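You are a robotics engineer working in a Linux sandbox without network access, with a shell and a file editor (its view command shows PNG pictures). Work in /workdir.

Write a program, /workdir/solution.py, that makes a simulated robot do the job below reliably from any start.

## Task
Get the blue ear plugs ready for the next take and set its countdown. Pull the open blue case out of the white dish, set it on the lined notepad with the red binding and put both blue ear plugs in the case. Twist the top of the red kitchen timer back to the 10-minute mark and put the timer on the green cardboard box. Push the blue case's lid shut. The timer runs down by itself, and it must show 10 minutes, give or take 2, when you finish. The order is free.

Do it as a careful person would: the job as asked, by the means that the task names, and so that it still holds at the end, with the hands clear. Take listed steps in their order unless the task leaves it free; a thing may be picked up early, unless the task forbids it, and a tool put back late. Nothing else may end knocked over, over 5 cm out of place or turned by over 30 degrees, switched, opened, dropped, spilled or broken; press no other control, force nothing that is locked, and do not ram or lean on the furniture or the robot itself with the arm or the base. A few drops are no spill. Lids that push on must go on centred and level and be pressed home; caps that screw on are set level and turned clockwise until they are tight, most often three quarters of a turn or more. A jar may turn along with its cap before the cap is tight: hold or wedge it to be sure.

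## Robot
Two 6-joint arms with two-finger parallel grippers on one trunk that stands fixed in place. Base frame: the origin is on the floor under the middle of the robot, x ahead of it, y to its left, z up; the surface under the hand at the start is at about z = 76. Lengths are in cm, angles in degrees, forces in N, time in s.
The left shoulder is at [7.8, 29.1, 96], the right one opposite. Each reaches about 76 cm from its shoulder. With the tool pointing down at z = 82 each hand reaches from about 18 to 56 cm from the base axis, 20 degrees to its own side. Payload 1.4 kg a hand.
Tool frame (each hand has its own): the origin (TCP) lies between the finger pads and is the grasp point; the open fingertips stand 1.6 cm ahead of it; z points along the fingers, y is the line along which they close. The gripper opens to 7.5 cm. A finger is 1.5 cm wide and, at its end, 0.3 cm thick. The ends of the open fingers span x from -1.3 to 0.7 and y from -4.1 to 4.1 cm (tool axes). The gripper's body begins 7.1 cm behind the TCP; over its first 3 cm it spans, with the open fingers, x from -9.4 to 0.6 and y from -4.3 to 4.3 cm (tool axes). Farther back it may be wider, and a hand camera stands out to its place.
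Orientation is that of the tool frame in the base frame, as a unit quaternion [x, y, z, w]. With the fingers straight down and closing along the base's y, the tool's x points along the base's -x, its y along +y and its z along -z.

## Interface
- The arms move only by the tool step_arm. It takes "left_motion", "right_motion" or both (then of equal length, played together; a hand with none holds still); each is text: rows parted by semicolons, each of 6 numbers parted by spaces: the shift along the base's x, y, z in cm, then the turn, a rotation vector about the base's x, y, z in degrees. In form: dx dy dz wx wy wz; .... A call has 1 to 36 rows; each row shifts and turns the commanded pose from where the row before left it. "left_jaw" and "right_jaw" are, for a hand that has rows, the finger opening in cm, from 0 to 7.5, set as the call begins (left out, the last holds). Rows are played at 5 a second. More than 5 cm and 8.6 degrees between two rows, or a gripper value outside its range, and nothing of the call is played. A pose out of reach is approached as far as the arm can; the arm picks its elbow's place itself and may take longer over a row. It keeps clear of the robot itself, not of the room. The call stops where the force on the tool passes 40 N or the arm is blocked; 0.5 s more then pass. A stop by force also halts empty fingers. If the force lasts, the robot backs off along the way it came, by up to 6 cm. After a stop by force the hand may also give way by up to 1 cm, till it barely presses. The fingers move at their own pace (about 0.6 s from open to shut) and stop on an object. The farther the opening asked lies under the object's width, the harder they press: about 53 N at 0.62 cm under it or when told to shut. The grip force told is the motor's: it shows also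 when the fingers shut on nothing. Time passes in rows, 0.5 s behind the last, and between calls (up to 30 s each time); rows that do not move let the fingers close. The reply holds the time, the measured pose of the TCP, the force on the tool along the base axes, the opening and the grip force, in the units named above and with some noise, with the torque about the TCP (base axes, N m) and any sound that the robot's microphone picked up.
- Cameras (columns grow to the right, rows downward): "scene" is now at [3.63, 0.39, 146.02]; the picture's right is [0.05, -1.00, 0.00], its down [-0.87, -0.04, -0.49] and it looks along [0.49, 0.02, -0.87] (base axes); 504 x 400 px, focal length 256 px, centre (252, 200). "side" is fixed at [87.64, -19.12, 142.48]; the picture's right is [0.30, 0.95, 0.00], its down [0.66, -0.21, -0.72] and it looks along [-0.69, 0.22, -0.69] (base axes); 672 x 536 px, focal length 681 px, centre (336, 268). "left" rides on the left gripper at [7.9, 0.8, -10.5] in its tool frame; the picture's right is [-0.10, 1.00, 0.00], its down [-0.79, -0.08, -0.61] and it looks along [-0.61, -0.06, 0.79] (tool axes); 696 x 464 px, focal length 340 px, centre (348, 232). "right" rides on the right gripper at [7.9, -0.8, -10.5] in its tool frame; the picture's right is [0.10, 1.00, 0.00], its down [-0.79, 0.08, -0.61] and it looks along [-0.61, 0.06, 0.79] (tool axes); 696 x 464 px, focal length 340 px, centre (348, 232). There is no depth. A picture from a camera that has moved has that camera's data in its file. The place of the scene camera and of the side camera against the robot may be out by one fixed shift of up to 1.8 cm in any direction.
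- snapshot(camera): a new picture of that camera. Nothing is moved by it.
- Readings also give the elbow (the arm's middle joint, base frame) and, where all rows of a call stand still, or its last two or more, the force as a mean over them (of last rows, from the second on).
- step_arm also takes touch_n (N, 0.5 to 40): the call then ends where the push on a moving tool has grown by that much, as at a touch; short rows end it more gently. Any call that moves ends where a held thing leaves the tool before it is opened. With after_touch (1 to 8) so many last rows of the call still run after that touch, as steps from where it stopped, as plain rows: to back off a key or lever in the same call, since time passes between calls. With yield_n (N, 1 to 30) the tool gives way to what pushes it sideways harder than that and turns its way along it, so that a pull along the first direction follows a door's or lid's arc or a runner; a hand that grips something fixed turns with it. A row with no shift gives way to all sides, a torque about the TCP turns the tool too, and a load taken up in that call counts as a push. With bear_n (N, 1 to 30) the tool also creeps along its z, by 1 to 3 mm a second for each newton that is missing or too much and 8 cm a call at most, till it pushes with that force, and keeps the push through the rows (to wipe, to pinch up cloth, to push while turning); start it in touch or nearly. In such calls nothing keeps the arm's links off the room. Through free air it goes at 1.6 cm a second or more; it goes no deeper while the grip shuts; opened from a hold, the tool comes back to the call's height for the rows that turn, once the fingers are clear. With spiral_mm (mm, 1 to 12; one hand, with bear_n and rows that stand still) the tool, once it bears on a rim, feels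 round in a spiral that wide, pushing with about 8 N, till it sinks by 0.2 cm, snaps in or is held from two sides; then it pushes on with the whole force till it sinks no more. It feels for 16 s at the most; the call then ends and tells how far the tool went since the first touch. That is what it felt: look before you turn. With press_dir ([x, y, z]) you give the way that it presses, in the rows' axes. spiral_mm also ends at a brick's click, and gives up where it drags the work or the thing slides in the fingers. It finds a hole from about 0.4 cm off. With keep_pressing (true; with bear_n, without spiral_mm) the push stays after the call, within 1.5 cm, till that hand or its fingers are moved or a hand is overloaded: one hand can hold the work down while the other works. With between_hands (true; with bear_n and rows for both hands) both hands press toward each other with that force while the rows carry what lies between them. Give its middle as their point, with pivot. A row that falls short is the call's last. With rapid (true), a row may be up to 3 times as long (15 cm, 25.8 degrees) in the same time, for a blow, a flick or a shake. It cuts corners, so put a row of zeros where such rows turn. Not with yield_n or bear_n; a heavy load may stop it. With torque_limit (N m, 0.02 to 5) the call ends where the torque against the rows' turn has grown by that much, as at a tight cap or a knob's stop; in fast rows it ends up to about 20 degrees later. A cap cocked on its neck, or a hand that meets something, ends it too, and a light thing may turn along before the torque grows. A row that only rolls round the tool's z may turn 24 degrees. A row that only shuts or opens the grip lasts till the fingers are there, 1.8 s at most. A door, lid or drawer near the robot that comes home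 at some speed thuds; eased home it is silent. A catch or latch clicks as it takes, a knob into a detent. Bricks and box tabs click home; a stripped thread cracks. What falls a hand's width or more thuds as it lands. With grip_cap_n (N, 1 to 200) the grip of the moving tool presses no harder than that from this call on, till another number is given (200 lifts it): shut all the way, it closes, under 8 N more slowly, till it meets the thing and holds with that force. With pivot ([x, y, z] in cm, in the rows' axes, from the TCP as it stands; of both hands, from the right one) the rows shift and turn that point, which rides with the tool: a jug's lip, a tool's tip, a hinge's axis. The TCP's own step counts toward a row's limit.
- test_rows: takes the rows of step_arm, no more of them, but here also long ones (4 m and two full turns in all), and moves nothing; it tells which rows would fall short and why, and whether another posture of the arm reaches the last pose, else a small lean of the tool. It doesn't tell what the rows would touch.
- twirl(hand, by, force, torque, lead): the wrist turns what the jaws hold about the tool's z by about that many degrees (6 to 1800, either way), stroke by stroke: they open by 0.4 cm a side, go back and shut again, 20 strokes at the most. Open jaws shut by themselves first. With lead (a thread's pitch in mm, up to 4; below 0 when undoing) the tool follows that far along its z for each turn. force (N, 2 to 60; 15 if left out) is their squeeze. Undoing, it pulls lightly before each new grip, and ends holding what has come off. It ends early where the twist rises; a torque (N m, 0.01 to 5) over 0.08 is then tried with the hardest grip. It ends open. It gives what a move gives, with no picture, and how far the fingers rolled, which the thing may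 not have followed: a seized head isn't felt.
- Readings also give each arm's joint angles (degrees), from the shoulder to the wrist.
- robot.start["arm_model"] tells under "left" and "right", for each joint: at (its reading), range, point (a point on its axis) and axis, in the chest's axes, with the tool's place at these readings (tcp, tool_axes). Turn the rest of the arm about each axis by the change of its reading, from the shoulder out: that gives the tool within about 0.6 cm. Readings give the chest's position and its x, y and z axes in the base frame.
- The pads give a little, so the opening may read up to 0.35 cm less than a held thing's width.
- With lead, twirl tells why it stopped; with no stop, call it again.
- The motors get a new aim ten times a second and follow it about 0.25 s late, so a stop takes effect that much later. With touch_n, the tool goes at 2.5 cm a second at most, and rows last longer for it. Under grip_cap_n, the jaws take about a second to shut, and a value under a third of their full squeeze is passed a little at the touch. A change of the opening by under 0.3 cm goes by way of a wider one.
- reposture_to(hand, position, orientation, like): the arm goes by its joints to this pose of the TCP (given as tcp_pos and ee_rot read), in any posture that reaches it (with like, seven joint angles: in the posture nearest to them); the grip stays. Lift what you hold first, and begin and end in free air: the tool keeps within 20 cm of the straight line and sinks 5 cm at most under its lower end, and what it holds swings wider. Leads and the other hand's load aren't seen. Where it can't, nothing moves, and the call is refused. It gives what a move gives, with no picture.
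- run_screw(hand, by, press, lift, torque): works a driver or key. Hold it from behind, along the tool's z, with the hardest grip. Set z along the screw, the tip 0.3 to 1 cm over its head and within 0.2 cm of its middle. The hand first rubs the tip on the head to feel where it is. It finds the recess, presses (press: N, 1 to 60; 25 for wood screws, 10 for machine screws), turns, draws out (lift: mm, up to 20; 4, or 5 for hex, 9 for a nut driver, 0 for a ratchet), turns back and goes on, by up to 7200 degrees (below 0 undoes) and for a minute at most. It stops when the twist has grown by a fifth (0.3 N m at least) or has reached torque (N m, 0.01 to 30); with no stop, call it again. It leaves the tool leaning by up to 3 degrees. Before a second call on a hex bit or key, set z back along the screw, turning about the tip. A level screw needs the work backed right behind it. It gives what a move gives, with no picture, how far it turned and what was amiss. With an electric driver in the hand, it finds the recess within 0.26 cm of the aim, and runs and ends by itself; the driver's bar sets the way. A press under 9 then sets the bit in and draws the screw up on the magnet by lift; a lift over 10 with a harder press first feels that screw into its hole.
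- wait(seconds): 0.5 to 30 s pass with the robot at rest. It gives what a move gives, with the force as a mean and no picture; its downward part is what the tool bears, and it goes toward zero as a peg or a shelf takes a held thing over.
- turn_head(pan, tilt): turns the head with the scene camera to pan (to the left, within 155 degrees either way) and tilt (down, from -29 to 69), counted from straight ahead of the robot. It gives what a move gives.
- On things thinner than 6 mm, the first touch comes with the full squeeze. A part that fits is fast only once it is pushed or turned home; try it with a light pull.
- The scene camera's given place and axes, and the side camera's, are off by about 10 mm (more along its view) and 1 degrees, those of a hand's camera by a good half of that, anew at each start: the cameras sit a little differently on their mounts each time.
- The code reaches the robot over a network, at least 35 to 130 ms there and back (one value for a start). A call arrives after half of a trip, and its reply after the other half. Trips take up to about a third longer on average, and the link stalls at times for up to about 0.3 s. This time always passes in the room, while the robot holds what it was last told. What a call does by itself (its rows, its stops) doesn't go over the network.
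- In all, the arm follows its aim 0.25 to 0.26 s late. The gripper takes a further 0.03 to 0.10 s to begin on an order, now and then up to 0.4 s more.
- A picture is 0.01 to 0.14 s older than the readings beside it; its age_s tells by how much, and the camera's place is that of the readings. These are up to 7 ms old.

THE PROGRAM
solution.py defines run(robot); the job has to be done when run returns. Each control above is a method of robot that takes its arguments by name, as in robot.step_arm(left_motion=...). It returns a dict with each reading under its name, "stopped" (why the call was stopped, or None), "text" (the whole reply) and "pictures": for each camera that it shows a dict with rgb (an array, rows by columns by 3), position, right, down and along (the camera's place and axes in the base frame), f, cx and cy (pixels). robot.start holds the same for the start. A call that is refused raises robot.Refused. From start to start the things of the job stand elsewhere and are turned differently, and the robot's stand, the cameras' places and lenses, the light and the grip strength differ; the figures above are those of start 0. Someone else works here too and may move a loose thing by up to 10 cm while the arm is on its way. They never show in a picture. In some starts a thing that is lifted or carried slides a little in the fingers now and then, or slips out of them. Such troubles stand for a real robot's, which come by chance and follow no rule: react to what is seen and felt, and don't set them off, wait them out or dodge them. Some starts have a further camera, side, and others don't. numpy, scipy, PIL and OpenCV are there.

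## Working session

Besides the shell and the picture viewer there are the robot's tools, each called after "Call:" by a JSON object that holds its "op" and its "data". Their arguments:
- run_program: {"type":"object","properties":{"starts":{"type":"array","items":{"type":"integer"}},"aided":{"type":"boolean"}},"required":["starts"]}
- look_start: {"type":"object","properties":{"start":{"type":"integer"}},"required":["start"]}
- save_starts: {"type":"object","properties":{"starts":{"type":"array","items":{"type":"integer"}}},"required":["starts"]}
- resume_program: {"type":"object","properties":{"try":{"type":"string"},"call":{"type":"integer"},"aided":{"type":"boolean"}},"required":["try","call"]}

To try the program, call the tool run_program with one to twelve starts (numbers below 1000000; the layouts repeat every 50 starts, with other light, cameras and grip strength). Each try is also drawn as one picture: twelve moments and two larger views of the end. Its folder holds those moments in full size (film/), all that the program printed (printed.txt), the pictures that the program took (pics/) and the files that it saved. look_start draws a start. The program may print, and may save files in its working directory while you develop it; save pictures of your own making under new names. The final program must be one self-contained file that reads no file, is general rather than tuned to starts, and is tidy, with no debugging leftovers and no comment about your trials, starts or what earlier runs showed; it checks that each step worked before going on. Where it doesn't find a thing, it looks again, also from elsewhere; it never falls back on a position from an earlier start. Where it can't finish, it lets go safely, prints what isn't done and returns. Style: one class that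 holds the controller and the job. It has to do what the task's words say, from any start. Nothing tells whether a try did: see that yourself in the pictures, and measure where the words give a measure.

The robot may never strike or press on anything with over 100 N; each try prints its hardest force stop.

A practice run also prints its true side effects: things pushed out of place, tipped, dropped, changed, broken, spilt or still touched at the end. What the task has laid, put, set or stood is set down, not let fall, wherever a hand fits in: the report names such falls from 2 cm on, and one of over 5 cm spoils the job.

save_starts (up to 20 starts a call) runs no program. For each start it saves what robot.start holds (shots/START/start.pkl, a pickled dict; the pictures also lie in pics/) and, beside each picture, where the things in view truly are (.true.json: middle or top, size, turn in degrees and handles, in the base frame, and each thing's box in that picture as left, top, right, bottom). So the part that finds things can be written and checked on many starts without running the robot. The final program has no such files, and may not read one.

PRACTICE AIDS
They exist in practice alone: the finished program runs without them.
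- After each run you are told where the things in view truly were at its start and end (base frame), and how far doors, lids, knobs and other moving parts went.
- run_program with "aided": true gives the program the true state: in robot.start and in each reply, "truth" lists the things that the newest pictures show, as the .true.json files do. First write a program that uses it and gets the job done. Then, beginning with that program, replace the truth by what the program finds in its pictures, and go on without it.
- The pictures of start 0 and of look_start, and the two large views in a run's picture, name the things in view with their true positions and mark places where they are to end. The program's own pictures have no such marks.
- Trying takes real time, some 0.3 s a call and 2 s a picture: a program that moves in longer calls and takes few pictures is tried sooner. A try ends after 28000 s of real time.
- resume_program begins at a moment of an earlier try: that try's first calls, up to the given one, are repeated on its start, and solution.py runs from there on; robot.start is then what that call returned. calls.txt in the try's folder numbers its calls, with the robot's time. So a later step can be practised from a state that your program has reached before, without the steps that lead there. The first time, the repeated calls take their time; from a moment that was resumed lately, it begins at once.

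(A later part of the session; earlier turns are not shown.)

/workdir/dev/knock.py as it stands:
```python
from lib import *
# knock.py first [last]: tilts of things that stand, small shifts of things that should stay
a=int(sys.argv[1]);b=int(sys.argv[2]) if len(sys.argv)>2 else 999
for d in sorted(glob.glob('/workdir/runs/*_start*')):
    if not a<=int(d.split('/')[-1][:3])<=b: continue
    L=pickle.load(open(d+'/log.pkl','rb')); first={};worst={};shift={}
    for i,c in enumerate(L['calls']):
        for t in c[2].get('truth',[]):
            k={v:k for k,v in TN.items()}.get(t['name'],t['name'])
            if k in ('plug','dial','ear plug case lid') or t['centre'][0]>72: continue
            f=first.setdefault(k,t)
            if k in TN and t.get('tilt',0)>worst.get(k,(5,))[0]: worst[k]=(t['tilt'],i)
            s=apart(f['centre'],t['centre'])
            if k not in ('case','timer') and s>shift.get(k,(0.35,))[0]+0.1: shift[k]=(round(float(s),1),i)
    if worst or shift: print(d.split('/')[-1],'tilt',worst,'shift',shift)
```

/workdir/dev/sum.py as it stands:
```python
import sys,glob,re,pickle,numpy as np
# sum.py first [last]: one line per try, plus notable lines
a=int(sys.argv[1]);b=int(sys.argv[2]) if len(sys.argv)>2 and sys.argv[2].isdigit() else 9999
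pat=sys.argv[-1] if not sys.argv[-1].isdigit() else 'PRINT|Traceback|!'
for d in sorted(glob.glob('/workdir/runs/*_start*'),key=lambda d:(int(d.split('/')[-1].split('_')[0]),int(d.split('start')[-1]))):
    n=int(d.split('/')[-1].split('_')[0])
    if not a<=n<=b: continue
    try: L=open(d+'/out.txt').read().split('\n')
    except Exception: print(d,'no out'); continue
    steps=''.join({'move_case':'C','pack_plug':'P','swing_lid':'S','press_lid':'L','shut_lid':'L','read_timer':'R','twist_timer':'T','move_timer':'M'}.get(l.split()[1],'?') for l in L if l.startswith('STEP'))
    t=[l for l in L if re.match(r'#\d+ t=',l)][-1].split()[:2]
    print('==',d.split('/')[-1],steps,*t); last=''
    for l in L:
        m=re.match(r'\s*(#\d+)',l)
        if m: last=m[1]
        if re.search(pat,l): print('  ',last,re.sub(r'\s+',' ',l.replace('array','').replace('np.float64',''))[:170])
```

Call:
{"op": "run_program", "data": {"starts": [414,415,418,419,421,423,427,430,433,435,436,437], "aided": true}}

```text
start 414: the program ran to its end; ended at 191 s after 160 calls; force stops 0; side effects: none; picture: runs/032_start414/film.png
truly, at the start (base frame, cm): ear plug case middle [55.0, 9.0, 77.6], turned -90.0 degrees; test log pad middle [39.9, 3.2, 76.3], turned -157.0 degrees; two-flange ear plug middle [26.7, 20.0, 76.6], turned 119.0 degrees; two-flange ear plug middle [22.6, -0.6, 76.6], turned 117.0 degrees; dial middle [41.0, -15.0, 80.8], turned to 104.2 degrees (shut 0.0, open 355.0); kitchen timer middle [41.0, -15.0, 77.7], turned -90.0 degrees; large ear plug box middle [60.4, -21.9, 77.3], turned 35.0 degrees; ear plug case lid middle [51.7, 9.0, 80.1], turned to 120.0 degrees (shut 0.0, open 170.0); drying dish middle [55.0, 9.0, 77.2],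 turned -90.0 degrees; table tripod middle [55.1, -42.7, 94.2], turned -90.0 degrees; pocket camera middle [55.0, -45.1, 109.4], turned -112.0 degrees; camera record button middle [56.7, -45.0, 107.6], slid to -0.0 (shut 0.0, open 0.1); camera swivel arm middle [55.6, -43.5, 114.3], turned to -0.0 degrees (shut -90.0, open 90.0); camera power button middle [56.2, -46.3, 107.6], slid to -0.0 (shut 0.0, open 0.1); camera head middle [55.3, -44.5, 114.6], turned to -0.0 degrees (shut -45.0, open 45.0); small camera plug middle [57.7, -46.2, 105.9], turned -112.0 degrees
truly, at the end (base frame, cm): ear plug case middle [39.9, 3.3, 77.5], turned -121.0 degrees; test log pad middle [39.9, 3.2, 76.3], turned -157.0 degrees; two-flange ear plug middle [40.2, 3.9, 77.4], turned 151.0 degrees; two-flange ear plug middle [39.6, 2.7, 77.4], turned 147.0 degrees; dial middle [60.1, -22.1, 83.4], turned to 59.8 degrees (shut 0.0, open 355.0); kitchen timer middle [60.1, -22.1, 80.3], turned -89.0 degrees; large ear plug box middle [60.5, -21.9, 77.3], turned 35.0 degrees; ear plug case lid middle [40.0, 3.3, 78.7], turned to -0.0 degrees (shut 0.0, open 170.0); mobile phone middle [50.3, -50.4, 108.4], turned -112.0 degrees; table tripod middle [55.1, -42.7, 94.2], turned -90.0 degrees; pocket camera middle [55.0, -45.1, 109.4], turned -112.0 degrees; camera power button middle [56.2, -46.3, 107.6], slid to -0.0 (shut 0.0, open 0.1); camera record button middle [56.7, -45.0, 107.6], slid to -0.0 (shut 0.0, open 0.1); small camera plug middle [57.7, -46.2, 105.9], turned -112.0 degrees; camera head middle [55.3, -44.5, 114.6], turned to -0.0 degrees (shut -45.0, open 45.0); camera swivel arm middle [55.6, -43.5, 114.3], turned to -0.0 degrees (shut -90.0, open 90.0)
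truly, parts that move: dial turns from 0 (shut) to 355 (open) degrees: 104.2 at the start, 59.8 to 104.2 on the way, 59.8 at the end; ear plug case lid turns from 0 (shut) to 170 (open) degrees: 120 at the start, -0 to 120.1 on the way, -0 at the end; camera record button slides from 0 (shut) to 1 (open) mm: -0 at the start, -0 to -0 on the way, -0 at the end; camera swivel arm turns from -90 (shut) to 90 (open) degrees: -0 at the start, -0 to -0 on the way, -0 at the end; camera power button slides from 0 (shut) to 1 (open) mm: -0 at the start, -0 to -0 on the way, -0 at the end; camera head turns from -45 (shut) to 45 (open) degrees: -0 at the start, -0 to -0 on the way, -0 at the end; right mouse button slides from 0 (shut) to 1 (open) mm: -0 at the start, -0 to -0 on the way, -0 at the end; mouse wheel turns from 0 (shut) to 360 (open) degrees: -0 at the start, -0 to -0 on the way, -0 at the end
Done; the timer shows 10.0 minutes.

start 415: the program ran to its end; ended at 205 s after 168 calls; force stops 0; side effects: none; picture: runs/032_start415/film.png
truly, at the start (base frame, cm): ear plug case middle [50.0, 9.0, 77.6], turned -90.0 degrees; test log pad middle [35.1, 14.3, 76.3], turned 165.0 degrees; two-flange ear plug middle [29.1, -2.0, 76.6], turned 12.0 degrees; two-flange ear plug middle [20.3, -9.7, 76.6], turned 106.0 degrees; dial middle [36.0, -15.0, 80.8], turned to 104.2 degrees (shut 0.0, open 355.0); kitchen timer middle [36.0, -15.0, 77.7], turned -90.0 degrees; large ear plug box middle [59.8, -10.5, 77.3], turned -1.0 degrees; ear plug case lid middle [46.7, 9.0, 80.1], turned to 120.0 degrees (shut 0.0, open 170.0); drying dish middle [50.0, 9.0, 77.2], turned -90.0 degrees; table tripod middle [50.1, -42.8, 94.2], turned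 -90.0 degrees
truly, at the end (base frame, cm): ear plug case middle [35.6, 14.3, 77.5], turned -120.0 degrees; test log pad middle [35.1, 14.3, 76.3], turned 165.0 degrees; two-flange ear plug middle [35.6, 14.7, 77.4], turned -34.0 degrees; two-flange ear plug middle [35.2, 13.5, 77.4], turned 158.0 degrees; dial middle [60.0, -10.6, 83.4], turned to 58.9 degrees (shut 0.0, open 355.0); kitchen timer middle [60.0, -10.6, 80.3], turned -80.0 degrees; large ear plug box middle [59.8, -10.5, 77.3], turned -1.0 degrees; ear plug case lid middle [35.6, 14.3, 78.7], turned to -0.0 degrees (shut 0.0, open 170.0); mobile phone middle [45.3, -50.5, 108.4], turned -112.0 degrees; table tripod middle [50.1, -42.8, 94.2], turned -90.0 degrees; pocket camera middle [50.0, -45.1, 109.4], turned -112.0 degrees; camera head middle [50.3, -44.6, 114.6], turned to -0.0 degrees (shut -45.0, open 45.0); camera swivel arm middle [50.6, -43.5, 114.3], turned to -0.0 degrees (shut -90.0, open 90.0); demonstration ear block middle [46.5, 63.4, 78.1], turned -90.0 degrees; camera cable middle [61.4, -38.1, 89.2]; laptop lid middle [70.3, -49.8, 96.6], turned to 113.5 degrees (shut 0.0, open 135.0)
truly, parts that move: dial turns from 0 (shut) to 355 (open) degrees: 104.2 at the start, 58.9 to 104.2 on the way, 58.9 at the end; ear plug case lid turns from 0 (shut) to 170 (open) degrees: 120 at the start, -0 to 120.1 on the way, -0 at the end; right mouse button slides from 0 (shut) to 1 (open) mm: -0 at the start, -0 to -0 on the way, -0 at the end; mouse wheel turns from 0 (shut) to 360 (open) degrees: -0 at the start, -0 to -0 on the way, -0 at the end; left mouse button slides from 0 (shut) to 1 (open) mm: -0 at the start, -0 to -0 on the way, -0 at the end; laptop lid turns from 0 (shut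) to 135 (open) degrees: 113.5 at the start, 113.5 to 113.5 on the way, 113.5 at the end; camera head turns from -45 (shut) to 45 (open) degrees: -0 at the start, -0 to -0 on the way, -0 at the end; camera swivel arm turns from -90 (shut) to 90 (open) degrees: -0 at the start, -0 to -0 on the way, -0 at the end
Done; the timer shows 9.9 minutes.

start 418: the program ran to its end; ended at 228 s after 178 calls; force stops 0; side effects: none; picture: runs/032_start418/film.png
truly, at the start (base frame, cm): ear plug case middle [60.0, 9.0, 77.6], turned -90.0 degrees; test log pad middle [44.5, 5.4, 76.3], turned 5.0 degrees; two-flange ear plug middle [34.2, 22.4, 76.6], turned -39.0 degrees; two-flange ear plug middle [26.1, -8.9, 76.6], turned 171.0 degrees; dial middle [46.0, -15.0, 80.8], turned to 104.2 degrees (shut 0.0, open 355.0); kitchen timer middle [46.0, -15.0, 77.7], turned -90.0 degrees; large ear plug box middle [64.5, -9.6, 77.3], turned -25.0 degrees; ear plug case lid middle [56.7, 9.0, 80.1], turned to 120.0 degrees (shut 0.0, open 170.0); drying dish middle [60.0, 9.0, 77.2], turned -90.0 degrees; table tripod middle [60.1, -42.8, 94.2], turned -90.0 degrees; pocket camera middle [60.0, -45.1, 109.4], turned -112.0 degrees
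truly, at the end (base frame, cm): ear plug case middle [42.3, 7.9, 77.5], turned -120.0 degrees; test log pad middle [44.5, 5.4, 76.3], turned 5.0 degrees; two-flange ear plug middle [42.5, 8.0, 77.4], turned -29.0 degrees; two-flange ear plug middle [42.1, 7.0, 77.6], turned 164.0 degrees; dial middle [64.3, -9.9, 83.4], turned to 58.8 degrees (shut 0.0, open 355.0); kitchen timer middle [64.3, -9.9, 80.3], turned -80.0 degrees; large ear plug box middle [64.5, -9.6, 77.3], turned -25.0 degrees; ear plug case lid middle [42.4, 7.9, 78.7], turned to -0.0 degrees (shut 0.0, open 170.0); mobile phone middle [55.3, -50.5, 108.4], turned -112.0 degrees; table tripod middle [60.1, -42.8, 94.2], turned -90.0 degrees; pocket camera middle [60.0, -45.1, 109.4], turned -112.0 degrees; camera head middle [60.3, -44.6, 114.6], turned to -0.0 degrees (shut -45.0, open 45.0); camera swivel arm middle [60.6, -43.5, 114.3], turned to -0.0 degrees (shut -90.0, open 90.0); demonstration ear block middle [56.5, 63.4, 78.1], turned -90.0 degrees
truly, parts that move: dial turns from 0 (shut) to 355 (open) degrees: 104.2 at the start, 58.8 to 104.2 on the way, 58.8 at the end; ear plug case lid turns from 0 (shut) to 170 (open) degrees: 120 at the start, -0 to 120.3 on the way, -0 at the end; camera swivel arm turns from -90 (shut) to 90 (open) degrees: -0 at the start, -0 to -0 on the way, -0 at the end; camera head turns from -45 (shut) to 45 (open) degrees: -0 at the start, -0 to -0 on the way, -0 at the end; ear plug case lid turns from 0 (shut) to 170 (open) degrees: 120 at the start, 120 to 120 on the way, 120 at the end; right mouse button slides from 0 (shut) to 1 (open) mm: -0 at the start, -0 to -0 on the way, -0 at the end; ear plug case lid turns from 0 (shut) to 170 (open)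 degrees: 26 at the start, 26 to 26 on the way, 26 at the end; ear plug case lid turns from 0 (shut) to 170 (open) degrees: 120 at the start, 120 to 120 on the way, 120 at the end
Done; the timer shows 9.9 minutes.

start 419: the program ran to its end; ended at 205 s after 170 calls; force stops 0; side effects: none; picture: runs/032_start419/film.png
truly, at the start (base frame, cm): ear plug case middle [55.0, 4.0, 77.6], turned -90.0 degrees; test log pad middle [41.0, 4.0, 76.3], turned 0.0 degrees; two-flange ear plug middle [36.5, 16.3, 76.6], turned -43.0 degrees; two-flange ear plug middle [27.0, 6.4, 76.6], turned -107.0 degrees; dial middle [41.0, -20.0, 80.8], turned to 104.2 degrees (shut 0.0, open 355.0); kitchen timer middle [41.0, -20.0, 77.7], turned -90.0 degrees; large ear plug box middle [63.0, -13.4, 77.3], turned 87.0 degrees; ear plug case lid middle [51.7, 4.0, 80.1], turned to 120.0 degrees (shut 0.0, open 170.0); drying dish middle [55.0, 4.0, 77.2], turned -90.0 degrees; table tripod middle [55.1, -47.8, 94.2], turned -90.0 degrees
truly, at the end (base frame, cm): ear plug case middle [43.3, 1.7, 77.5], turned -125.0 degrees; test log pad middle [41.0, 4.0, 76.3], turned 0.0 degrees; two-flange ear plug middle [43.3, 2.4, 77.4], turned -4.0 degrees; two-flange ear plug middle [43.2, 1.1, 77.4], turned -6.0 degrees; dial middle [62.9, -13.5, 83.4], turned to 59.1 degrees (shut 0.0, open 355.0); kitchen timer middle [62.9, -13.5, 80.3], turned -80.0 degrees; large ear plug box middle [63.0, -13.4, 77.3], turned 87.0 degrees; ear plug case lid middle [43.4, 1.7, 78.7], turned to -0.0 degrees (shut 0.0, open 170.0); mobile phone middle [50.3, -55.5, 108.4], turned -112.0 degrees; table tripod middle [55.1, -47.8, 94.2], turned -90.0 degrees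; pocket camera middle [55.0, -50.1, 109.4], turned -112.0 degrees; camera head middle [55.3, -49.6, 114.6], turned to -0.0 degrees (shut -45.0, open 45.0); camera swivel arm middle [55.6, -48.5, 114.3], turned to -0.0 degrees (shut -90.0, open 90.0); small camera plug middle [57.7, -51.2, 105.9], turned -112.0 degrees; demonstration ear block middle [51.5, 58.4, 78.1], turned -90.0 degrees; camera cable middle [66.4, -43.1, 89.2]
truly, parts that move: dial turns from 0 (shut) to 355 (open) degrees: 104.2 at the start, 59.1 to 104.2 on the way, 59.1 at the end; ear plug case lid turns from 0 (shut) to 170 (open) degrees: 120 at the start, -0 to 120.2 on the way, -0 at the end; camera swivel arm turns from -90 (shut) to 90 (open) degrees: -0 at the start, -0 to -0 on the way, -0 at the end; right mouse button slides from 0 (shut) to 1 (open) mm: -0 at the start, -0 to -0 on the way, -0 at the end; camera head turns from -45 (shut) to 45 (open) degrees: -0 at the start, -0 to -0 on the way, -0 at the end; ear plug case lid turns from 0 (shut) to 170 (open) degrees: 120 at the start, 120 to 120 on the way, 120 at the end; ear plug case lid turns from 0 (shut) to 170 (open) degrees: 26 at the start, 26 to 26 on the way, 26 at the end; ear plug case lid turns from 0 (shut) to 170 (open) degrees: 120 at the start, 120 to 120 on the way, 120 at the end
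Done; the timer shows 9.9 minutes.

start 421: the program ran to its end; ended at 189 s after 160 calls; force stops 0; side effects: none; picture: runs/032_start421/film.png
truly, at the start (base frame, cm): ear plug case middle [55.0, 9.0, 77.6], turned -90.0 degrees; test log pad middle [41.9, 23.1, 76.3], turned -1.0 degrees; two-flange ear plug middle [43.3, 11.9, 76.6], turned 61.0 degrees; two-flange ear plug middle [26.1, 3.9, 76.6], turned 92.0 degrees; dial middle [41.0, -15.0, 80.8], turned to 104.2 degrees (shut 0.0, open 355.0); kitchen timer middle [41.0, -15.0, 77.7], turned -90.0 degrees; large ear plug box middle [51.6, -8.9, 77.3], turned 160.0 degrees; ear plug case lid middle [51.7, 9.0, 80.1], turned to 120.0 degrees (shut 0.0, open 170.0); drying dish middle [55.0, 9.0, 77.2], turned -90.0 degrees; table tripod middle [55.1, -42.8, 94.2], turned -90.0 degrees
truly, at the end (base frame, cm): ear plug case middle [42.3, 25.8, 77.5], turned -99.0 degrees; test log pad middle [41.9, 23.1, 76.3], turned -1.0 degrees; two-flange ear plug middle [42.1, 26.1, 77.4], turned 151.0 degrees; two-flange ear plug middle [42.1, 25.1, 77.4], turned 166.0 degrees; dial middle [50.8, -9.3, 83.4], turned to 59.8 degrees (shut 0.0, open 355.0); kitchen timer middle [50.8, -9.3, 80.3], turned -81.0 degrees; large ear plug box middle [51.6, -8.9, 77.3], turned 160.0 degrees; ear plug case lid middle [42.4, 25.7, 78.7], turned to -0.0 degrees (shut 0.0, open 170.0); mobile phone middle [50.3, -50.5, 108.4], turned -112.0 degrees; table tripod middle [55.1, -42.8, 94.2], turned -90.0 degrees; pocket camera middle [55.0, -45.1, 109.4], turned -112.0 degrees; camera head middle [55.3, -44.6, 114.6], turned to -0.0 degrees (shut -45.0, open 45.0); camera swivel arm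 middle [55.6, -43.5, 114.3], turned to -0.0 degrees (shut -90.0, open 90.0); demonstration ear block middle [51.5, 63.4, 78.1], turned -90.0 degrees; camera cable middle [66.4, -38.1, 89.2]
truly, parts that move: dial turns from 0 (shut) to 355 (open) degrees: 104.2 at the start, 59.8 to 104.2 on the way, 59.8 at the end; ear plug case lid turns from 0 (shut) to 170 (open) degrees: 120 at the start, -0 to 120.2 on the way, -0 at the end; right mouse button slides from 0 (shut) to 1 (open) mm: -0 at the start, -0 to -0 on the way, -0 at the end; mouse wheel turns from 0 (shut) to 360 (open) degrees: -0 at the start, -0 to -0 on the way, -0 at the end; left mouse button slides from 0 (shut) to 1 (open) mm: -0 at the start, -0 to -0 on the way, -0 at the end; camera head turns from -45 (shut) to 45 (open) degrees: -0 at the start, -0 to -0 on the way, -0 at the end; camera swivel arm turns from -90 (shut) to 90 (open) degrees: -0 at the start, -0 to -0 on the way, -0 at the end; ear plug case lid turns from 0 (shut) to 170 (open) degrees: 120 at the start, 120 to 120 on the way, 120 at the end
Done; the timer shows 9.9 minutes.

start 423: the program ran to its end; ended at 191 s after 163 calls; force stops 0; side effects: none; picture: runs/032_start423/film.png
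truly, at the start (base frame, cm): ear plug case middle [55.0, 14.0, 77.6], turned -90.0 degrees; test log pad middle [40.6, 6.6, 76.3], turned -93.0 degrees; two-flange ear plug middle [33.0, 22.0, 76.6], turned -98.0 degrees; two-flange ear plug middle [23.8, 9.3, 76.6], turned 103.0 degrees; dial middle [41.0, -10.0, 80.8], turned to 104.2 degrees (shut 0.0, open 355.0); kitchen timer middle [41.0, -10.0, 77.7], turned -90.0 degrees; large ear plug box middle [54.4, -7.8, 77.3], turned -69.0 degrees; ear plug case lid middle [51.7, 14.0, 80.1], turned to 120.0 degrees (shut 0.0, open 170.0); drying dish middle [55.0, 14.0, 77.2], turned -90.0 degrees; table tripod middle [55.1, -37.8, 94.2], turned -90.0 degrees; pocket camera middle [55.0, -40.1, 109.4], turned -112.0 degrees; camera swivel arm middle [55.6, -38.5, 114.3], turned to -0.0 degrees (shut -90.0, open 90.0); camera record button middle [56.7, -40.0, 107.6], slid to -0.0 (shut 0.0, open 0.1)
truly, at the end (base frame, cm): ear plug case middle [40.4, 7.5, 77.5], turned -129.0 degrees; test log pad middle [40.6, 6.6, 76.3], turned -93.0 degrees; two-flange ear plug middle [40.4, 7.8, 77.4], turned -40.0 degrees; two-flange ear plug middle [39.7, 7.0, 77.5], turned 129.0 degrees; dial middle [54.1, -8.0, 83.4], turned to 59.7 degrees (shut 0.0, open 355.0); kitchen timer middle [54.1, -8.0, 80.3], turned -80.0 degrees; large ear plug box middle [54.4, -7.8, 77.3], turned -69.0 degrees; ear plug case lid middle [40.5, 7.5, 78.7], turned to -0.0 degrees (shut 0.0, open 170.0); mobile phone middle [50.3, -45.5, 108.4], turned -112.0 degrees; table tripod middle [55.1, -37.8, 94.2], turned -90.0 degrees; pocket camera middle [55.0, -40.1, 109.4], turned -112.0 degrees; camera power button middle [56.2, -41.3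, 107.6], slid to -0.0 (shut 0.0, open 0.1); camera record button middle [56.7, -40.0, 107.6], slid to -0.0 (shut 0.0, open 0.1); small camera plug middle [57.7, -41.2, 105.9], turned -112.0 degrees; camera head middle [55.3, -39.6, 114.6], turned to -0.0 degrees (shut -45.0, open 45.0); camera swivel arm middle [55.6, -38.5, 114.3], turned to -0.0 degrees (shut -90.0, open 90.0)
truly, parts that move: dial turns from 0 (shut) to 355 (open) degrees: 104.2 at the start, 59.7 to 104.2 on the way, 59.7 at the end; ear plug case lid turns from 0 (shut) to 170 (open) degrees: 120 at the start, -0 to 120.1 on the way, -0 at the end; camera swivel arm turns from -90 (shut) to 90 (open) degrees: -0 at the start, -0 to -0 on the way, -0 at the end; camera record button slides from 0 (shut) to 1 (open) mm: -0 at the start, -0 to -0 on the way, -0 at the end; camera power button slides from 0 (shut) to 1 (open) mm: -0 at the start, -0 to -0 on the way, -0 at the end; camera head turns from -45 (shut) to 45 (open) degrees: -0 at the start, -0 to -0 on the way, -0 at the end; right mouse button slides from 0 (shut) to 1 (open) mm: -0 at the start, -0 to -0 on the way, -0 at the end; mouse wheel turns from 0 (shut) to 360 (open) degrees: -0 at the start, -0 to -0 on the way, -0 at the end
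Done; the timer shows 10.0 minutes.

start 427: the program ran to its end; ended at 190 s after 169 calls; force stops 0; side effects: none; picture: runs/032_start427/film.png
truly, at the start (base frame, cm): ear plug case middle [60.0, 14.0, 77.6], turned -90.0 degrees; test log pad middle [44.7, 11.2, 76.3], turned -173.0 degrees; two-flange ear plug middle [28.3, 10.4, 76.5], turned -125.0 degrees; two-flange ear plug middle [26.1, 1.9, 76.6], turned -69.0 degrees; dial middle [46.0, -10.0, 80.8], turned to 104.2 degrees (shut 0.0, open 355.0); kitchen timer middle [46.0, -10.0, 77.7], turned -90.0 degrees; large ear plug box middle [57.2, -23.7, 77.3], turned -101.0 degrees; ear plug case lid middle [56.7, 14.0, 80.1], turned to 120.0 degrees (shut 0.0, open 170.0); drying dish middle [60.0, 14.0, 77.2], turned -90.0 degrees
truly, at the end (base frame, cm): ear plug case middle [44.3, 10.6, 77.5], turned -113.0 degrees; test log pad middle [44.7, 11.2, 76.3], turned -173.0 degrees; two-flange ear plug middle [44.6, 11.2, 77.4], turned -30.0 degrees; two-flange ear plug middle [43.9, 10.1, 77.4], turned -15.0 degrees; dial middle [57.1, -24.0, 83.4], turned to 60.1 degrees (shut 0.0, open 355.0); kitchen timer middle [57.1, -24.0, 80.3], turned -90.0 degrees; large ear plug box middle [57.2, -23.7, 77.3], turned -101.0 degrees; ear plug case lid middle [44.3, 10.5, 78.7], turned to -0.0 degrees (shut 0.0, open 170.0); mobile phone middle [55.3, -45.5, 108.4], turned -112.0 degrees; table tripod middle [60.1, -37.8, 94.2], turned -90.0 degrees; pocket camera middle [60.0, -40.1, 109.4], turned -112.0 degrees; camera power button middle [61.2, -41.3, 107.6], slid to -0.0 (shut 0.0, open 0.1); camera record button middle [61.7, -40.0, 107.6], slid to -0.0 (shut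 0.0, open 0.1); small camera plug middle [62.7, -41.2, 105.9], turned -112.0 degrees; camera head middle [60.3, -39.6, 114.6], turned to -0.0 degrees (shut -45.0, open 45.0); camera swivel arm middle [60.6, -38.5, 114.3], turned to -0.0 degrees (shut -90.0, open 90.0)
truly, parts that move: dial turns from 0 (shut) to 355 (open) degrees: 104.2 at the start, 60.1 to 104.2 on the way, 60.1 at the end; ear plug case lid turns from 0 (shut) to 170 (open) degrees: 120 at the start, -0 to 120.4 on the way, -0 at the end; camera record button slides from 0 (shut) to 1 (open) mm: -0 at the start, -0 to -0 on the way, -0 at the end; camera swivel arm turns from -90 (shut) to 90 (open) degrees: -0 at the start, -0 to -0 on the way, -0 at the end; camera power button slides from 0 (shut) to 1 (open) mm: -0 at the start, -0 to -0 on the way, -0 at the end; camera head turns from -45 (shut) to 45 (open) degrees: -0 at the start, -0 to -0 on the way, -0 at the end; ear plug case lid turns from 0 (shut) to 170 (open) degrees: 120 at the start, 120 to 120 on the way, 120 at the end; ear plug case lid turns from 0 (shut) to 170 (open) degrees: 26 at the start, 26 to 26 on the way, 26 at the end
Done; the timer shows 10.1 minutes.

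start 430: the program ran to its end; ended at 205 s after 173 calls; force stops 0; side effects: none; picture: runs/032_start430/film.png
truly, at the start (base frame, cm): ear plug case middle [55.0, 4.0, 77.6], turned -90.0 degrees; test log pad middle [40.7, 2.7, 76.3], turned 0.0 degrees; two-flange ear plug middle [36.3, 16.2, 76.5], turned -129.0 degrees; two-flange ear plug middle [24.6, -2.1, 76.6], turned -18.0 degrees; dial middle [41.0, -20.0, 80.8], turned to 104.2 degrees (shut 0.0, open 355.0); kitchen timer middle [41.0, -20.0, 77.7], turned -90.0 degrees; large ear plug box middle [50.7, -26.2, 77.3], turned -26.0 degrees; ear plug case lid middle [51.7, 4.0, 80.1], turned to 120.0 degrees (shut 0.0, open 170.0); drying dish middle [55.0, 4.0, 77.2], turned -90.0 degrees; table tripod middle [55.1, -47.8, 94.2], turned -90.0 degrees
truly, at the end (base frame, cm): ear plug case middle [41.7, 0.6, 77.5], turned -132.0 degrees; test log pad middle [40.7, 2.7, 76.3], turned 0.0 degrees; two-flange ear plug middle [41.7, 0.5, 77.4], turned 130.0 degrees; two-flange ear plug middle [42.3, 1.3, 77.6], turned -37.0 degrees; dial middle [50.7, -26.4, 83.4], turned to 59.4 degrees (shut 0.0, open 355.0); kitchen timer middle [50.7, -26.4, 80.3], turned -90.0 degrees; large ear plug box middle [50.7, -26.2, 77.3], turned -26.0 degrees; ear plug case lid middle [41.8, 0.6, 78.7], turned to -0.0 degrees (shut 0.0, open 170.0); mobile phone middle [50.3, -55.5, 108.4], turned -112.0 degrees; table tripod middle [55.1, -47.8, 94.2], turned -90.0 degrees; pocket camera middle [55.0, -50.1, 109.4], turned -112.0 degrees; camera power button middle [56.2, -51.3, 107.6], slid to -0.0 (shut 0.0, open 0.1); camera record button middle [56.7, -50.0, 107.6], slid to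 -0.0 (shut 0.0, open 0.1); camera head middle [55.3, -49.6, 114.6], turned to -0.0 degrees (shut -45.0, open 45.0); small camera plug middle [57.7, -51.2, 105.9], turned -112.0 degrees; camera swivel arm middle [55.6, -48.5, 114.3], turned to -0.0 degrees (shut -90.0, open 90.0)
truly, parts that move: dial turns from 0 (shut) to 355 (open) degrees: 104.2 at the start, 59.4 to 104.2 on the way, 59.4 at the end; ear plug case lid turns from 0 (shut) to 170 (open) degrees: 120 at the start, -0 to 120.2 on the way, -0 at the end; camera record button slides from 0 (shut) to 1 (open) mm: -0 at the start, -0 to -0 on the way, -0 at the end; camera swivel arm turns from -90 (shut) to 90 (open) degrees: -0 at the start, -0 to -0 on the way, -0 at the end; camera power button slides from 0 (shut) to 1 (open) mm: -0 at the start, -0 to -0 on the way, -0 at the end; camera head turns from -45 (shut) to 45 (open) degrees: -0 at the start, -0 to -0 on the way, -0 at the end; right mouse button slides from 0 (shut) to 1 (open) mm: -0 at the start, -0 to -0 on the way, -0 at the end; mouse wheel turns from 0 (shut) to 360 (open) degrees: -0 at the start, -0 to -0 on the way, -0 at the end
Done; the timer shows 10.1 minutes.

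start 433: the program ran to its end; ended at 198 s after 165 calls; force stops 0; side effects: none; picture: runs/032_start433/film.png
truly, at the start (base frame, cm): ear plug case middle [55.0, 4.0, 77.6], turned -90.0 degrees; test log pad middle [40.0, 3.2, 76.3], turned 25.0 degrees; two-flange ear plug middle [29.6, -0.1, 76.6], turned -51.0 degrees; two-flange ear plug middle [29.7, -14.2, 76.6], turned -104.0 degrees; dial middle [41.0, -20.0, 80.8], turned to 104.1 degrees (shut 0.0, open 355.0); kitchen timer middle [41.0, -20.0, 77.7], turned -90.0 degrees; large ear plug box middle [61.7, -15.7, 77.3], turned 68.0 degrees; ear plug case lid middle [51.7, 4.0, 80.1], turned to 120.0 degrees (shut 0.0, open 170.0); table tripod middle [55.1, -47.7, 94.2], turned -90.0 degrees; demonstration ear block middle [51.5, 58.4, 78.1], turned -90.0 degrees; drying dish middle [55.0, 4.0, 77.2], turned -90.0 degrees; camera swivel arm middle [55.6, -48.5, 114.3], turned to -0.0 degrees (shut -90.0, open 90.0); mobile phone middle [50.3, -55.4, 108.4], turned -112.0 degrees; camera cable middle [66.4, -43.1, 89.2]; right mouse button middle [69.8, -30.4, 78.5], slid to -0.0 (shut 0.0, open 0.1); computer mouse middle [72.4, -30.1, 77.7], turned -141.0 degrees
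truly, at the end (base frame, cm): ear plug case middle [40.6, 7.7, 77.5], turned -123.0 degrees; test log pad middle [40.0, 3.2, 76.3], turned 24.0 degrees; two-flange ear plug middle [41.0, 7.9, 77.4], turned -41.0 degrees; two-flange ear plug middle [40.0, 7.2, 77.4], turned 137.0 degrees; dial middle [61.8, -15.9, 83.4], turned to 59.1 degrees (shut 0.0, open 355.0); kitchen timer middle [61.8, -15.9, 80.3], turned -90.0 degrees; large ear plug box middle [61.7, -15.7, 77.3], turned 68.0 degrees; ear plug case lid middle [40.6, 7.7, 78.7], turned to -0.0 degrees (shut 0.0, open 170.0); mobile phone middle [50.3, -55.4, 108.4], turned -112.0 degrees; table tripod middle [55.1, -47.7, 94.2], turned -90.0 degrees; pocket camera middle [55.0, -50.1, 109.4], turned -112.0 degrees; camera head middle [55.3, -49.5, 114.6], turned to -0.0 degrees (shut -45.0, open 45.0); camera swivel arm middle [55.6, -48.5, 114.3], turned to -0.0 degrees (shut -90.0, open 90.0); demonstration ear block middle [51.5, 58.4, 78.1], turned -90.0 degrees; camera cable middle [66.4, -43.1, 89.2]
truly, parts that move: dial turns from 0 (shut) to 355 (open) degrees: 104.1 at the start, 59.1 to 104.1 on the way, 59.1 at the end; ear plug case lid turns from 0 (shut) to 170 (open) degrees: 120 at the start, -0 to 120.2 on the way, -0 at the end; camera swivel arm turns from -90 (shut) to 90 (open) degrees: -0 at the start, -0 to -0 on the way, -0 at the end; right mouse button slides from 0 (shut) to 1 (open) mm: -0 at the start, -0 to -0 on the way, -0 at the end; mouse wheel turns from 0 (shut) to 360 (open) degrees: -0 at the start, -0 to -0 on the way, -0 at the end; camera head turns from -45 (shut) to 45 (open) degrees: -0 at the start, -0 to -0 on the way, -0 at the end; ear plug case lid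 turns from 0 (shut) to 170 (open) degrees: 120 at the start, 120 to 120 on the way, 120 at the end; ear plug case lid turns from 0 (shut) to 170 (open) degrees: 26 at the start, 26 to 26 on the way, 26 at the end
Done; the timer shows 9.9 minutes.

start 435: the program ran to its end; ended at 186 s after 168 calls; force stops 0; side effects: none; picture: runs/032_start435/film.png
truly, at the start (base frame, cm): ear plug case middle [60.0, 9.0, 77.6], turned -90.0 degrees; test log pad middle [43.9, 9.2, 76.3], turned -3.0 degrees; two-flange ear plug middle [37.7, 20.5, 76.6], turned 23.0 degrees; two-flange ear plug middle [30.3, -5.1, 76.6], turned 103.0 degrees; dial middle [46.0, -15.0, 80.8], turned to 104.2 degrees (shut 0.0, open 355.0); kitchen timer middle [46.0, -15.0, 77.7], turned -90.0 degrees; large ear plug box middle [59.4, -19.9, 77.3], turned 23.0 degrees; ear plug case lid middle [56.7, 9.0, 80.1], turned to 120.0 degrees (shut 0.0, open 170.0); drying dish middle [60.0, 9.0, 77.2], turned -90.0 degrees; table tripod middle [60.1, -42.8, 94.2], turned -90.0 degrees; pocket camera middle [60.0, -45.1, 109.4], turned -112.0 degrees
truly, at the end (base frame, cm): ear plug case middle [42.1, 5.8, 77.5], turned -128.0 degrees; test log pad middle [43.9, 9.2, 76.3], turned -3.0 degrees; two-flange ear plug middle [42.2, 6.2, 77.4], turned -40.0 degrees; two-flange ear plug middle [41.5, 5.2, 77.4], turned 139.0 degrees; dial middle [59.1, -19.9, 83.4], turned to 59.5 degrees (shut 0.0, open 355.0); kitchen timer middle [59.1, -19.9, 80.3], turned -90.0 degrees; large ear plug box middle [59.4, -19.9, 77.3], turned 23.0 degrees; ear plug case lid middle [42.1, 5.8, 78.7], turned to -0.0 degrees (shut 0.0, open 170.0); mobile phone middle [55.3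, -50.5, 108.4], turned -112.0 degrees; table tripod middle [60.1, -42.8, 94.2], turned -90.0 degrees; pocket camera middle [60.0, -45.1, 109.4], turned -112.0 degrees; camera head middle [60.3, -44.6, 114.6], turned to -0.0 degrees (shut -45.0, open 45.0); camera swivel arm middle [60.6, -43.5, 114.3], turned to -0.0 degrees (shut -90.0, open 90.0); demonstration ear block middle [56.5, 63.4, 78.1], turned -90.0 degrees
truly, parts that move: dial turns from 0 (shut) to 355 (open) degrees: 104.2 at the start, 59.5 to 104.2 on the way, 59.5 at the end; ear plug case lid turns from 0 (shut) to 170 (open) degrees: 120 at the start, -0 to 120.2 on the way, -0 at the end; camera swivel arm turns from -90 (shut) to 90 (open) degrees: -0 at the start, -0 to -0 on the way, -0 at the end; camera head turns from -45 (shut) to 45 (open) degrees: -0 at the start, -0 to -0 on the way, -0 at the end; ear plug case lid turns from 0 (shut) to 170 (open) degrees: 120 at the start, 120 to 120 on the way, 120 at the end; ear plug case lid turns from 0 (shut) to 170 (open) degrees: 26 at the start, 26 to 26 on the way, 26 at the end; right mouse button slides from 0 (shut) to 1 (open) mm: -0 at the start, -0 to -0 on the way, -0 at the end; ear plug case lid turns from 0 (shut) to 170 (open) degrees: 120 at the start, 120 to 120 on the way, 120 at the end
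Done; the timer shows 9.9 minutes.

start 436: the program ran to its end; ended at 191 s after 169 calls; force stops 0; side effects: none; picture: runs/032_start436/film.png
truly, at the start (base frame, cm): ear plug case middle [55.0, 14.0, 77.6], turned -90.0 degrees; test log pad middle [36.6, 15.5, 76.3], turned 93.0 degrees; two-flange ear plug middle [36.0, 2.8, 76.5], turned 49.0 degrees; two-flange ear plug middle [30.8, 4.3, 76.6], turned 174.0 degrees; dial middle [41.0, -10.0, 80.8], turned to 104.1 degrees (shut 0.0, open 355.0); kitchen timer middle [41.0, -10.0, 77.7], turned -90.0 degrees; large ear plug box middle [56.3, -11.9, 77.3], turned -135.0 degrees; ear plug case lid middle [51.7, 14.0, 80.1], turned to 120.0 degrees (shut 0.0, open 170.0); demonstration ear block middle [51.5, 68.4, 78.1], turned -90.0 degrees; table tripod middle [55.1, -37.8, 94.2], turned -90.0 degrees; pocket camera middle [55.0, -40.1, 109.4], turned -112.0 degrees; camera swivel arm middle [55.6, -38.5, 114.3], turned to -0.0 degrees (shut -90.0, open 90.0); mobile phone middle [50.3, -45.5, 108.4], turned -112.0 degrees; camera head middle [55.3, -39.6, 114.6], turned to -0.0 degrees (shut -45.0, open 45.0); drying dish middle [55.0, 14.0, 77.2], turned -90.0 degrees
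truly, at the end (base frame, cm): ear plug case middle [36.4, 18.2, 77.5], turned -104.0 degrees; test log pad middle [36.6, 15.5, 76.3], turned 93.0 degrees; two-flange ear plug middle [36.7, 18.6, 77.4], turned 162.0 degrees; two-flange ear plug middle [36.2, 17.5, 77.4], turned 161.0 degrees; dial middle [55.9, -12.2, 83.4], turned to 59.2 degrees (shut 0.0, open 355.0); kitchen timer middle [55.9, -12.2, 80.3], turned -90.0 degrees; large ear plug box middle [56.3, -11.9, 77.3], turned -135.0 degrees; ear plug case lid middle [36.5, 18.2, 78.7], turned to -0.0 degrees (shut 0.0, open 170.0); mobile phone middle [50.3, -45.5, 108.4], turned -112.0 degrees; table tripod middle [55.1, -37.8, 94.2], turned -90.0 degrees; pocket camera middle [55.0, -40.1, 109.4], turned -112.0 degrees; small camera plug middle [57.7, -41.2, 105.9], turned -112.0 degrees; camera head middle [55.3, -39.6, 114.6], turned to -0.0 degrees (shut -45.0, open 45.0); camera swivel arm middle [55.6, -38.5, 114.3], turned to -0.0 degrees (shut -90.0, open 90.0); demonstration ear block middle [51.5, 68.4, 78.1], turned -90.0 degrees; camera cable middle [66.4, -33.1, 89.2]
truly, parts that move: dial turns from 0 (shut) to 355 (open) degrees: 104.1 at the start, 59.2 to 104.1 on the way, 59.2 at the end; ear plug case lid turns from 0 (shut) to 170 (open) degrees: 120 at the start, -0 to 120.1 on the way, -0 at the end; camera swivel arm turns from -90 (shut) to 90 (open) degrees: -0 at the start, -0 to -0 on the way, -0 at the end; camera head turns from -45 (shut) to 45 (open) degrees: -0 at the start, -0 to -0 on the way, -0 at the end; ear plug case lid turns from 0 (shut) to 170 (open) degrees: 120 at the start, 120 to 120 on the way, 120 at the end; ear plug case lid turns from 0 (shut) to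 170 (open) degrees: 26 at the start, 26 to 26 on the way, 26 at the end; ear plug case lid turns from 0 (shut) to 170 (open) degrees: 120 at the start, 120 to 120 on the way, 120 at the end; right mouse button slides from 0 (shut) to 1 (open) mm: -0 at the start, -0 to -0 on the way, -0 at the end
Done; the timer shows 9.9 minutes.

start 437: the program ran to its end; ended at 188 s after 165 calls; force stops 0; side effects: none; picture: runs/032_start437/film.png
truly, at the start (base frame, cm): ear plug case middle [55.0, 9.0, 77.6], turned -90.0 degrees; test log pad middle [40.7, 4.9, 76.3], turned -5.0 degrees; two-flange ear plug middle [21.7, 17.0, 76.5], turned 32.0 degrees; two-flange ear plug middle [25.4, 10.8, 76.6], turned -65.0 degrees; dial middle [41.0, -15.0, 80.8], turned to 104.2 degrees (shut 0.0, open 355.0); kitchen timer middle [41.0, -15.0, 77.7], turned -90.0 degrees; large ear plug box middle [55.6, -11.9, 77.3], turned 3.0 degrees; ear plug case lid middle [51.7, 9.0, 80.1], turned to 120.0 degrees (shut 0.0, open 170.0); drying dish middle [55.0, 9.0, 77.2], turned -90.0 degrees; table tripod middle [55.1, -42.8, 94.2], turned -90.0 degrees; mobile phone middle [50.3, -50.5, 108.4], turned -112.0 degrees; camera cable middle [66.4, -38.1, 89.2]
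truly, at the end (base frame, cm): ear plug case middle [41.0, 4.9, 77.5], turned -126.0 degrees; test log pad middle [40.7, 4.9, 76.3], turned -5.0 degrees; two-flange ear plug middle [40.6, 4.2, 77.4], turned -36.0 degrees; two-flange ear plug middle [41.4, 5.0, 77.4], turned -33.0 degrees; dial middle [55.2, -12.0, 83.4], turned to 59.4 degrees (shut 0.0, open 355.0); kitchen timer middle [55.2, -12.0, 80.3], turned -80.0 degrees; large ear plug box middle [55.7, -11.9, 77.3], turned 3.0 degrees; ear plug case lid middle [41.1, 4.8, 78.7], turned to -0.0 degrees (shut 0.0, open 170.0); mobile phone middle [50.3, -50.5, 108.4], turned -112.0 degrees; table tripod middle [55.1, -42.8, 94.2], turned -90.0 degrees; pocket camera middle [55.0, -45.1, 109.4], turned -112.0 degrees; camera head middle [55.3, -44.6, 114.6], turned to -0.0 degrees (shut -45.0, open 45.0); camera swivel arm middle [55.6, -43.5, 114.3], turned to -0.0 degrees (shut -90.0, open 90.0); demonstration ear block middle [51.5, 63.4, 78.1], turned -90.0 degrees; camera cable middle [66.4, -38.1, 89.2]
truly, parts that move: dial turns from 0 (shut) to 355 (open) degrees: 104.2 at the start, 59.4 to 104.2 on the way, 59.4 at the end; ear plug case lid turns from 0 (shut) to 170 (open) degrees: 120 at the start, -0 to 120.3 on the way, -0 at the end; right mouse button slides from 0 (shut) to 1 (open) mm: -0 at the start, -0 to -0 on the way, -0 at the end; mouse wheel turns from 0 (shut) to 360 (open) degrees: -0 at the start, -0 to -0 on the way, -0 at the end; left mouse button slides from 0 (shut) to 1 (open) mm: -0 at the start, -0 to -0 on the way, -0 at the end; camera head turns from -45 (shut) to 45 (open) degrees: -0 at the start, -0 to -0 on the way, -0 at the end; camera swivel arm turns from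 -90 (shut) to 90 (open) degrees: -0 at the start, -0 to -0 on the way, -0 at the end; ear plug case lid turns from 0 (shut) to 170 (open) degrees: 120 at the start, 120 to 120 on the way, 120 at the end
Done; the timer shows 9.9 minutes.
```

```bash
cd /workdir/dev && python3 sum.py 32 | cut -c1-200 && python3 knock.py 32 | tail -20
```

```text
== 032_start414 CPPLLLRTM #159 t=191.3
   #160 PRINT Done; the timer shows 10.0 minutes.
== 032_start415 CPPLLLRTM #167 t=204.4
   #168 PRINT Done; the timer shows 9.9 minutes.
== 032_start418 CPPLLLRTM #177 t=227.3
   #18  #18 look left box(2) dis(2) !cas(37) cas(-0) plugs [] 0.4s
   #59  #59 look left tim(5) dis(2) !cas(55) cas(-1) not(-10) plugs [] 0.5s
   #178 PRINT Done; the timer shows 9.9 minutes.
== 032_start419 CPPLLLLRTM #169 t=205.1
   #170 PRINT Done; the timer shows 9.9 minutes.
== 032_start421 CPPLLLRTM #159 t=189.3
   #54  #54 look left dis(4) !cas(43) cas(-0) not(-5) plugs [] 0.4s
   #160 PRINT Done; the timer shows 9.9 minutes.
== 032_start423 CPPLLLRTM #162 t=190.7
   #8  #8 look left box(1) tim(0) dis(1) !not(166) not(-10) plugs [] 0.4s
   #55  #55 look left box(1) tim(2) dis(1) !cas(66) cas(-0) not(-7) plugs [] 0.4s
   #81  #81 look left box(1) tim(1) dis(1) !cas(30) cas(-0) not(-7) plugs [] 0.5s
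   #83  #83 look left box(2) tim(1) dis(4) cas(1) !not(32) not(-3) plugs [] 0.6s
   #163 PRINT Done; the timer shows 10.0 minutes.
== 032_start427 CPPLLLRTM #168 t=190.0
   #82  #82 look left box(3) tim(1) dis(2) !cas(56) cas(-0) not(-5) plugs [] 0.5s
   #169 PRINT Done; the timer shows 10.1 minutes.
== 032_start430 CPPLLLRTM #172 t=204.6
   #55  #55 look left tim(3) dis(3) !cas(56) cas(-0) plugs [] 0.4s
   #173 PRINT Done; the timer shows 10.1 minutes.
== 032_start433 CPPLLLRTM #164 t=198.1
   #55  #55 look left tim(2) dis(3) !cas(50) cas(-0) plugs [] 0.3s
   #165 PRINT Done; the timer shows 9.9 minutes.
== 032_start435 CPPLLLRTM #167 t=185.5
   #168 PRINT Done; the timer shows 9.9 minutes.
== 032_start436 CPPLLLRTM #168 t=190.5
   #169 PRINT Done; the timer shows 9.9 minutes.
== 032_start437 CPPLLLRTM #164 t=187.6
   #165 PRINT Done; the timer shows 9.9 minutes.
032_start414 tilt {'case': (8, 92)} shift {}
032_start418 tilt {'case': (9, 104)} shift {}
032_start419 tilt {'case': (9, 25)} shift {}
032_start423 tilt {'case': (6, 90)} shift {}
032_start427 tilt {'case': (6, 91)} shift {}
032_start433 tilt {'case': (8, 94)} shift {}
032_start435 tilt {'case': (6, 107)} shift {}
032_start436 tilt {'case': (6, 103)} shift {}
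032_start437 tilt {'case': (6, 99)} shift {}
```

```bash
cd /workdir && cp -r src src_032 && python3 dev/final.py && grep -nE "truth|DEV|open\(|pickle|say\(" solution.py; md5sum solution.py
```

```text
unused ['_', '__init__']
undefined []
unused attrs [] []
long [] lines 1617
7ced8f2131084b682ca625e6989e2858  solution.py
```

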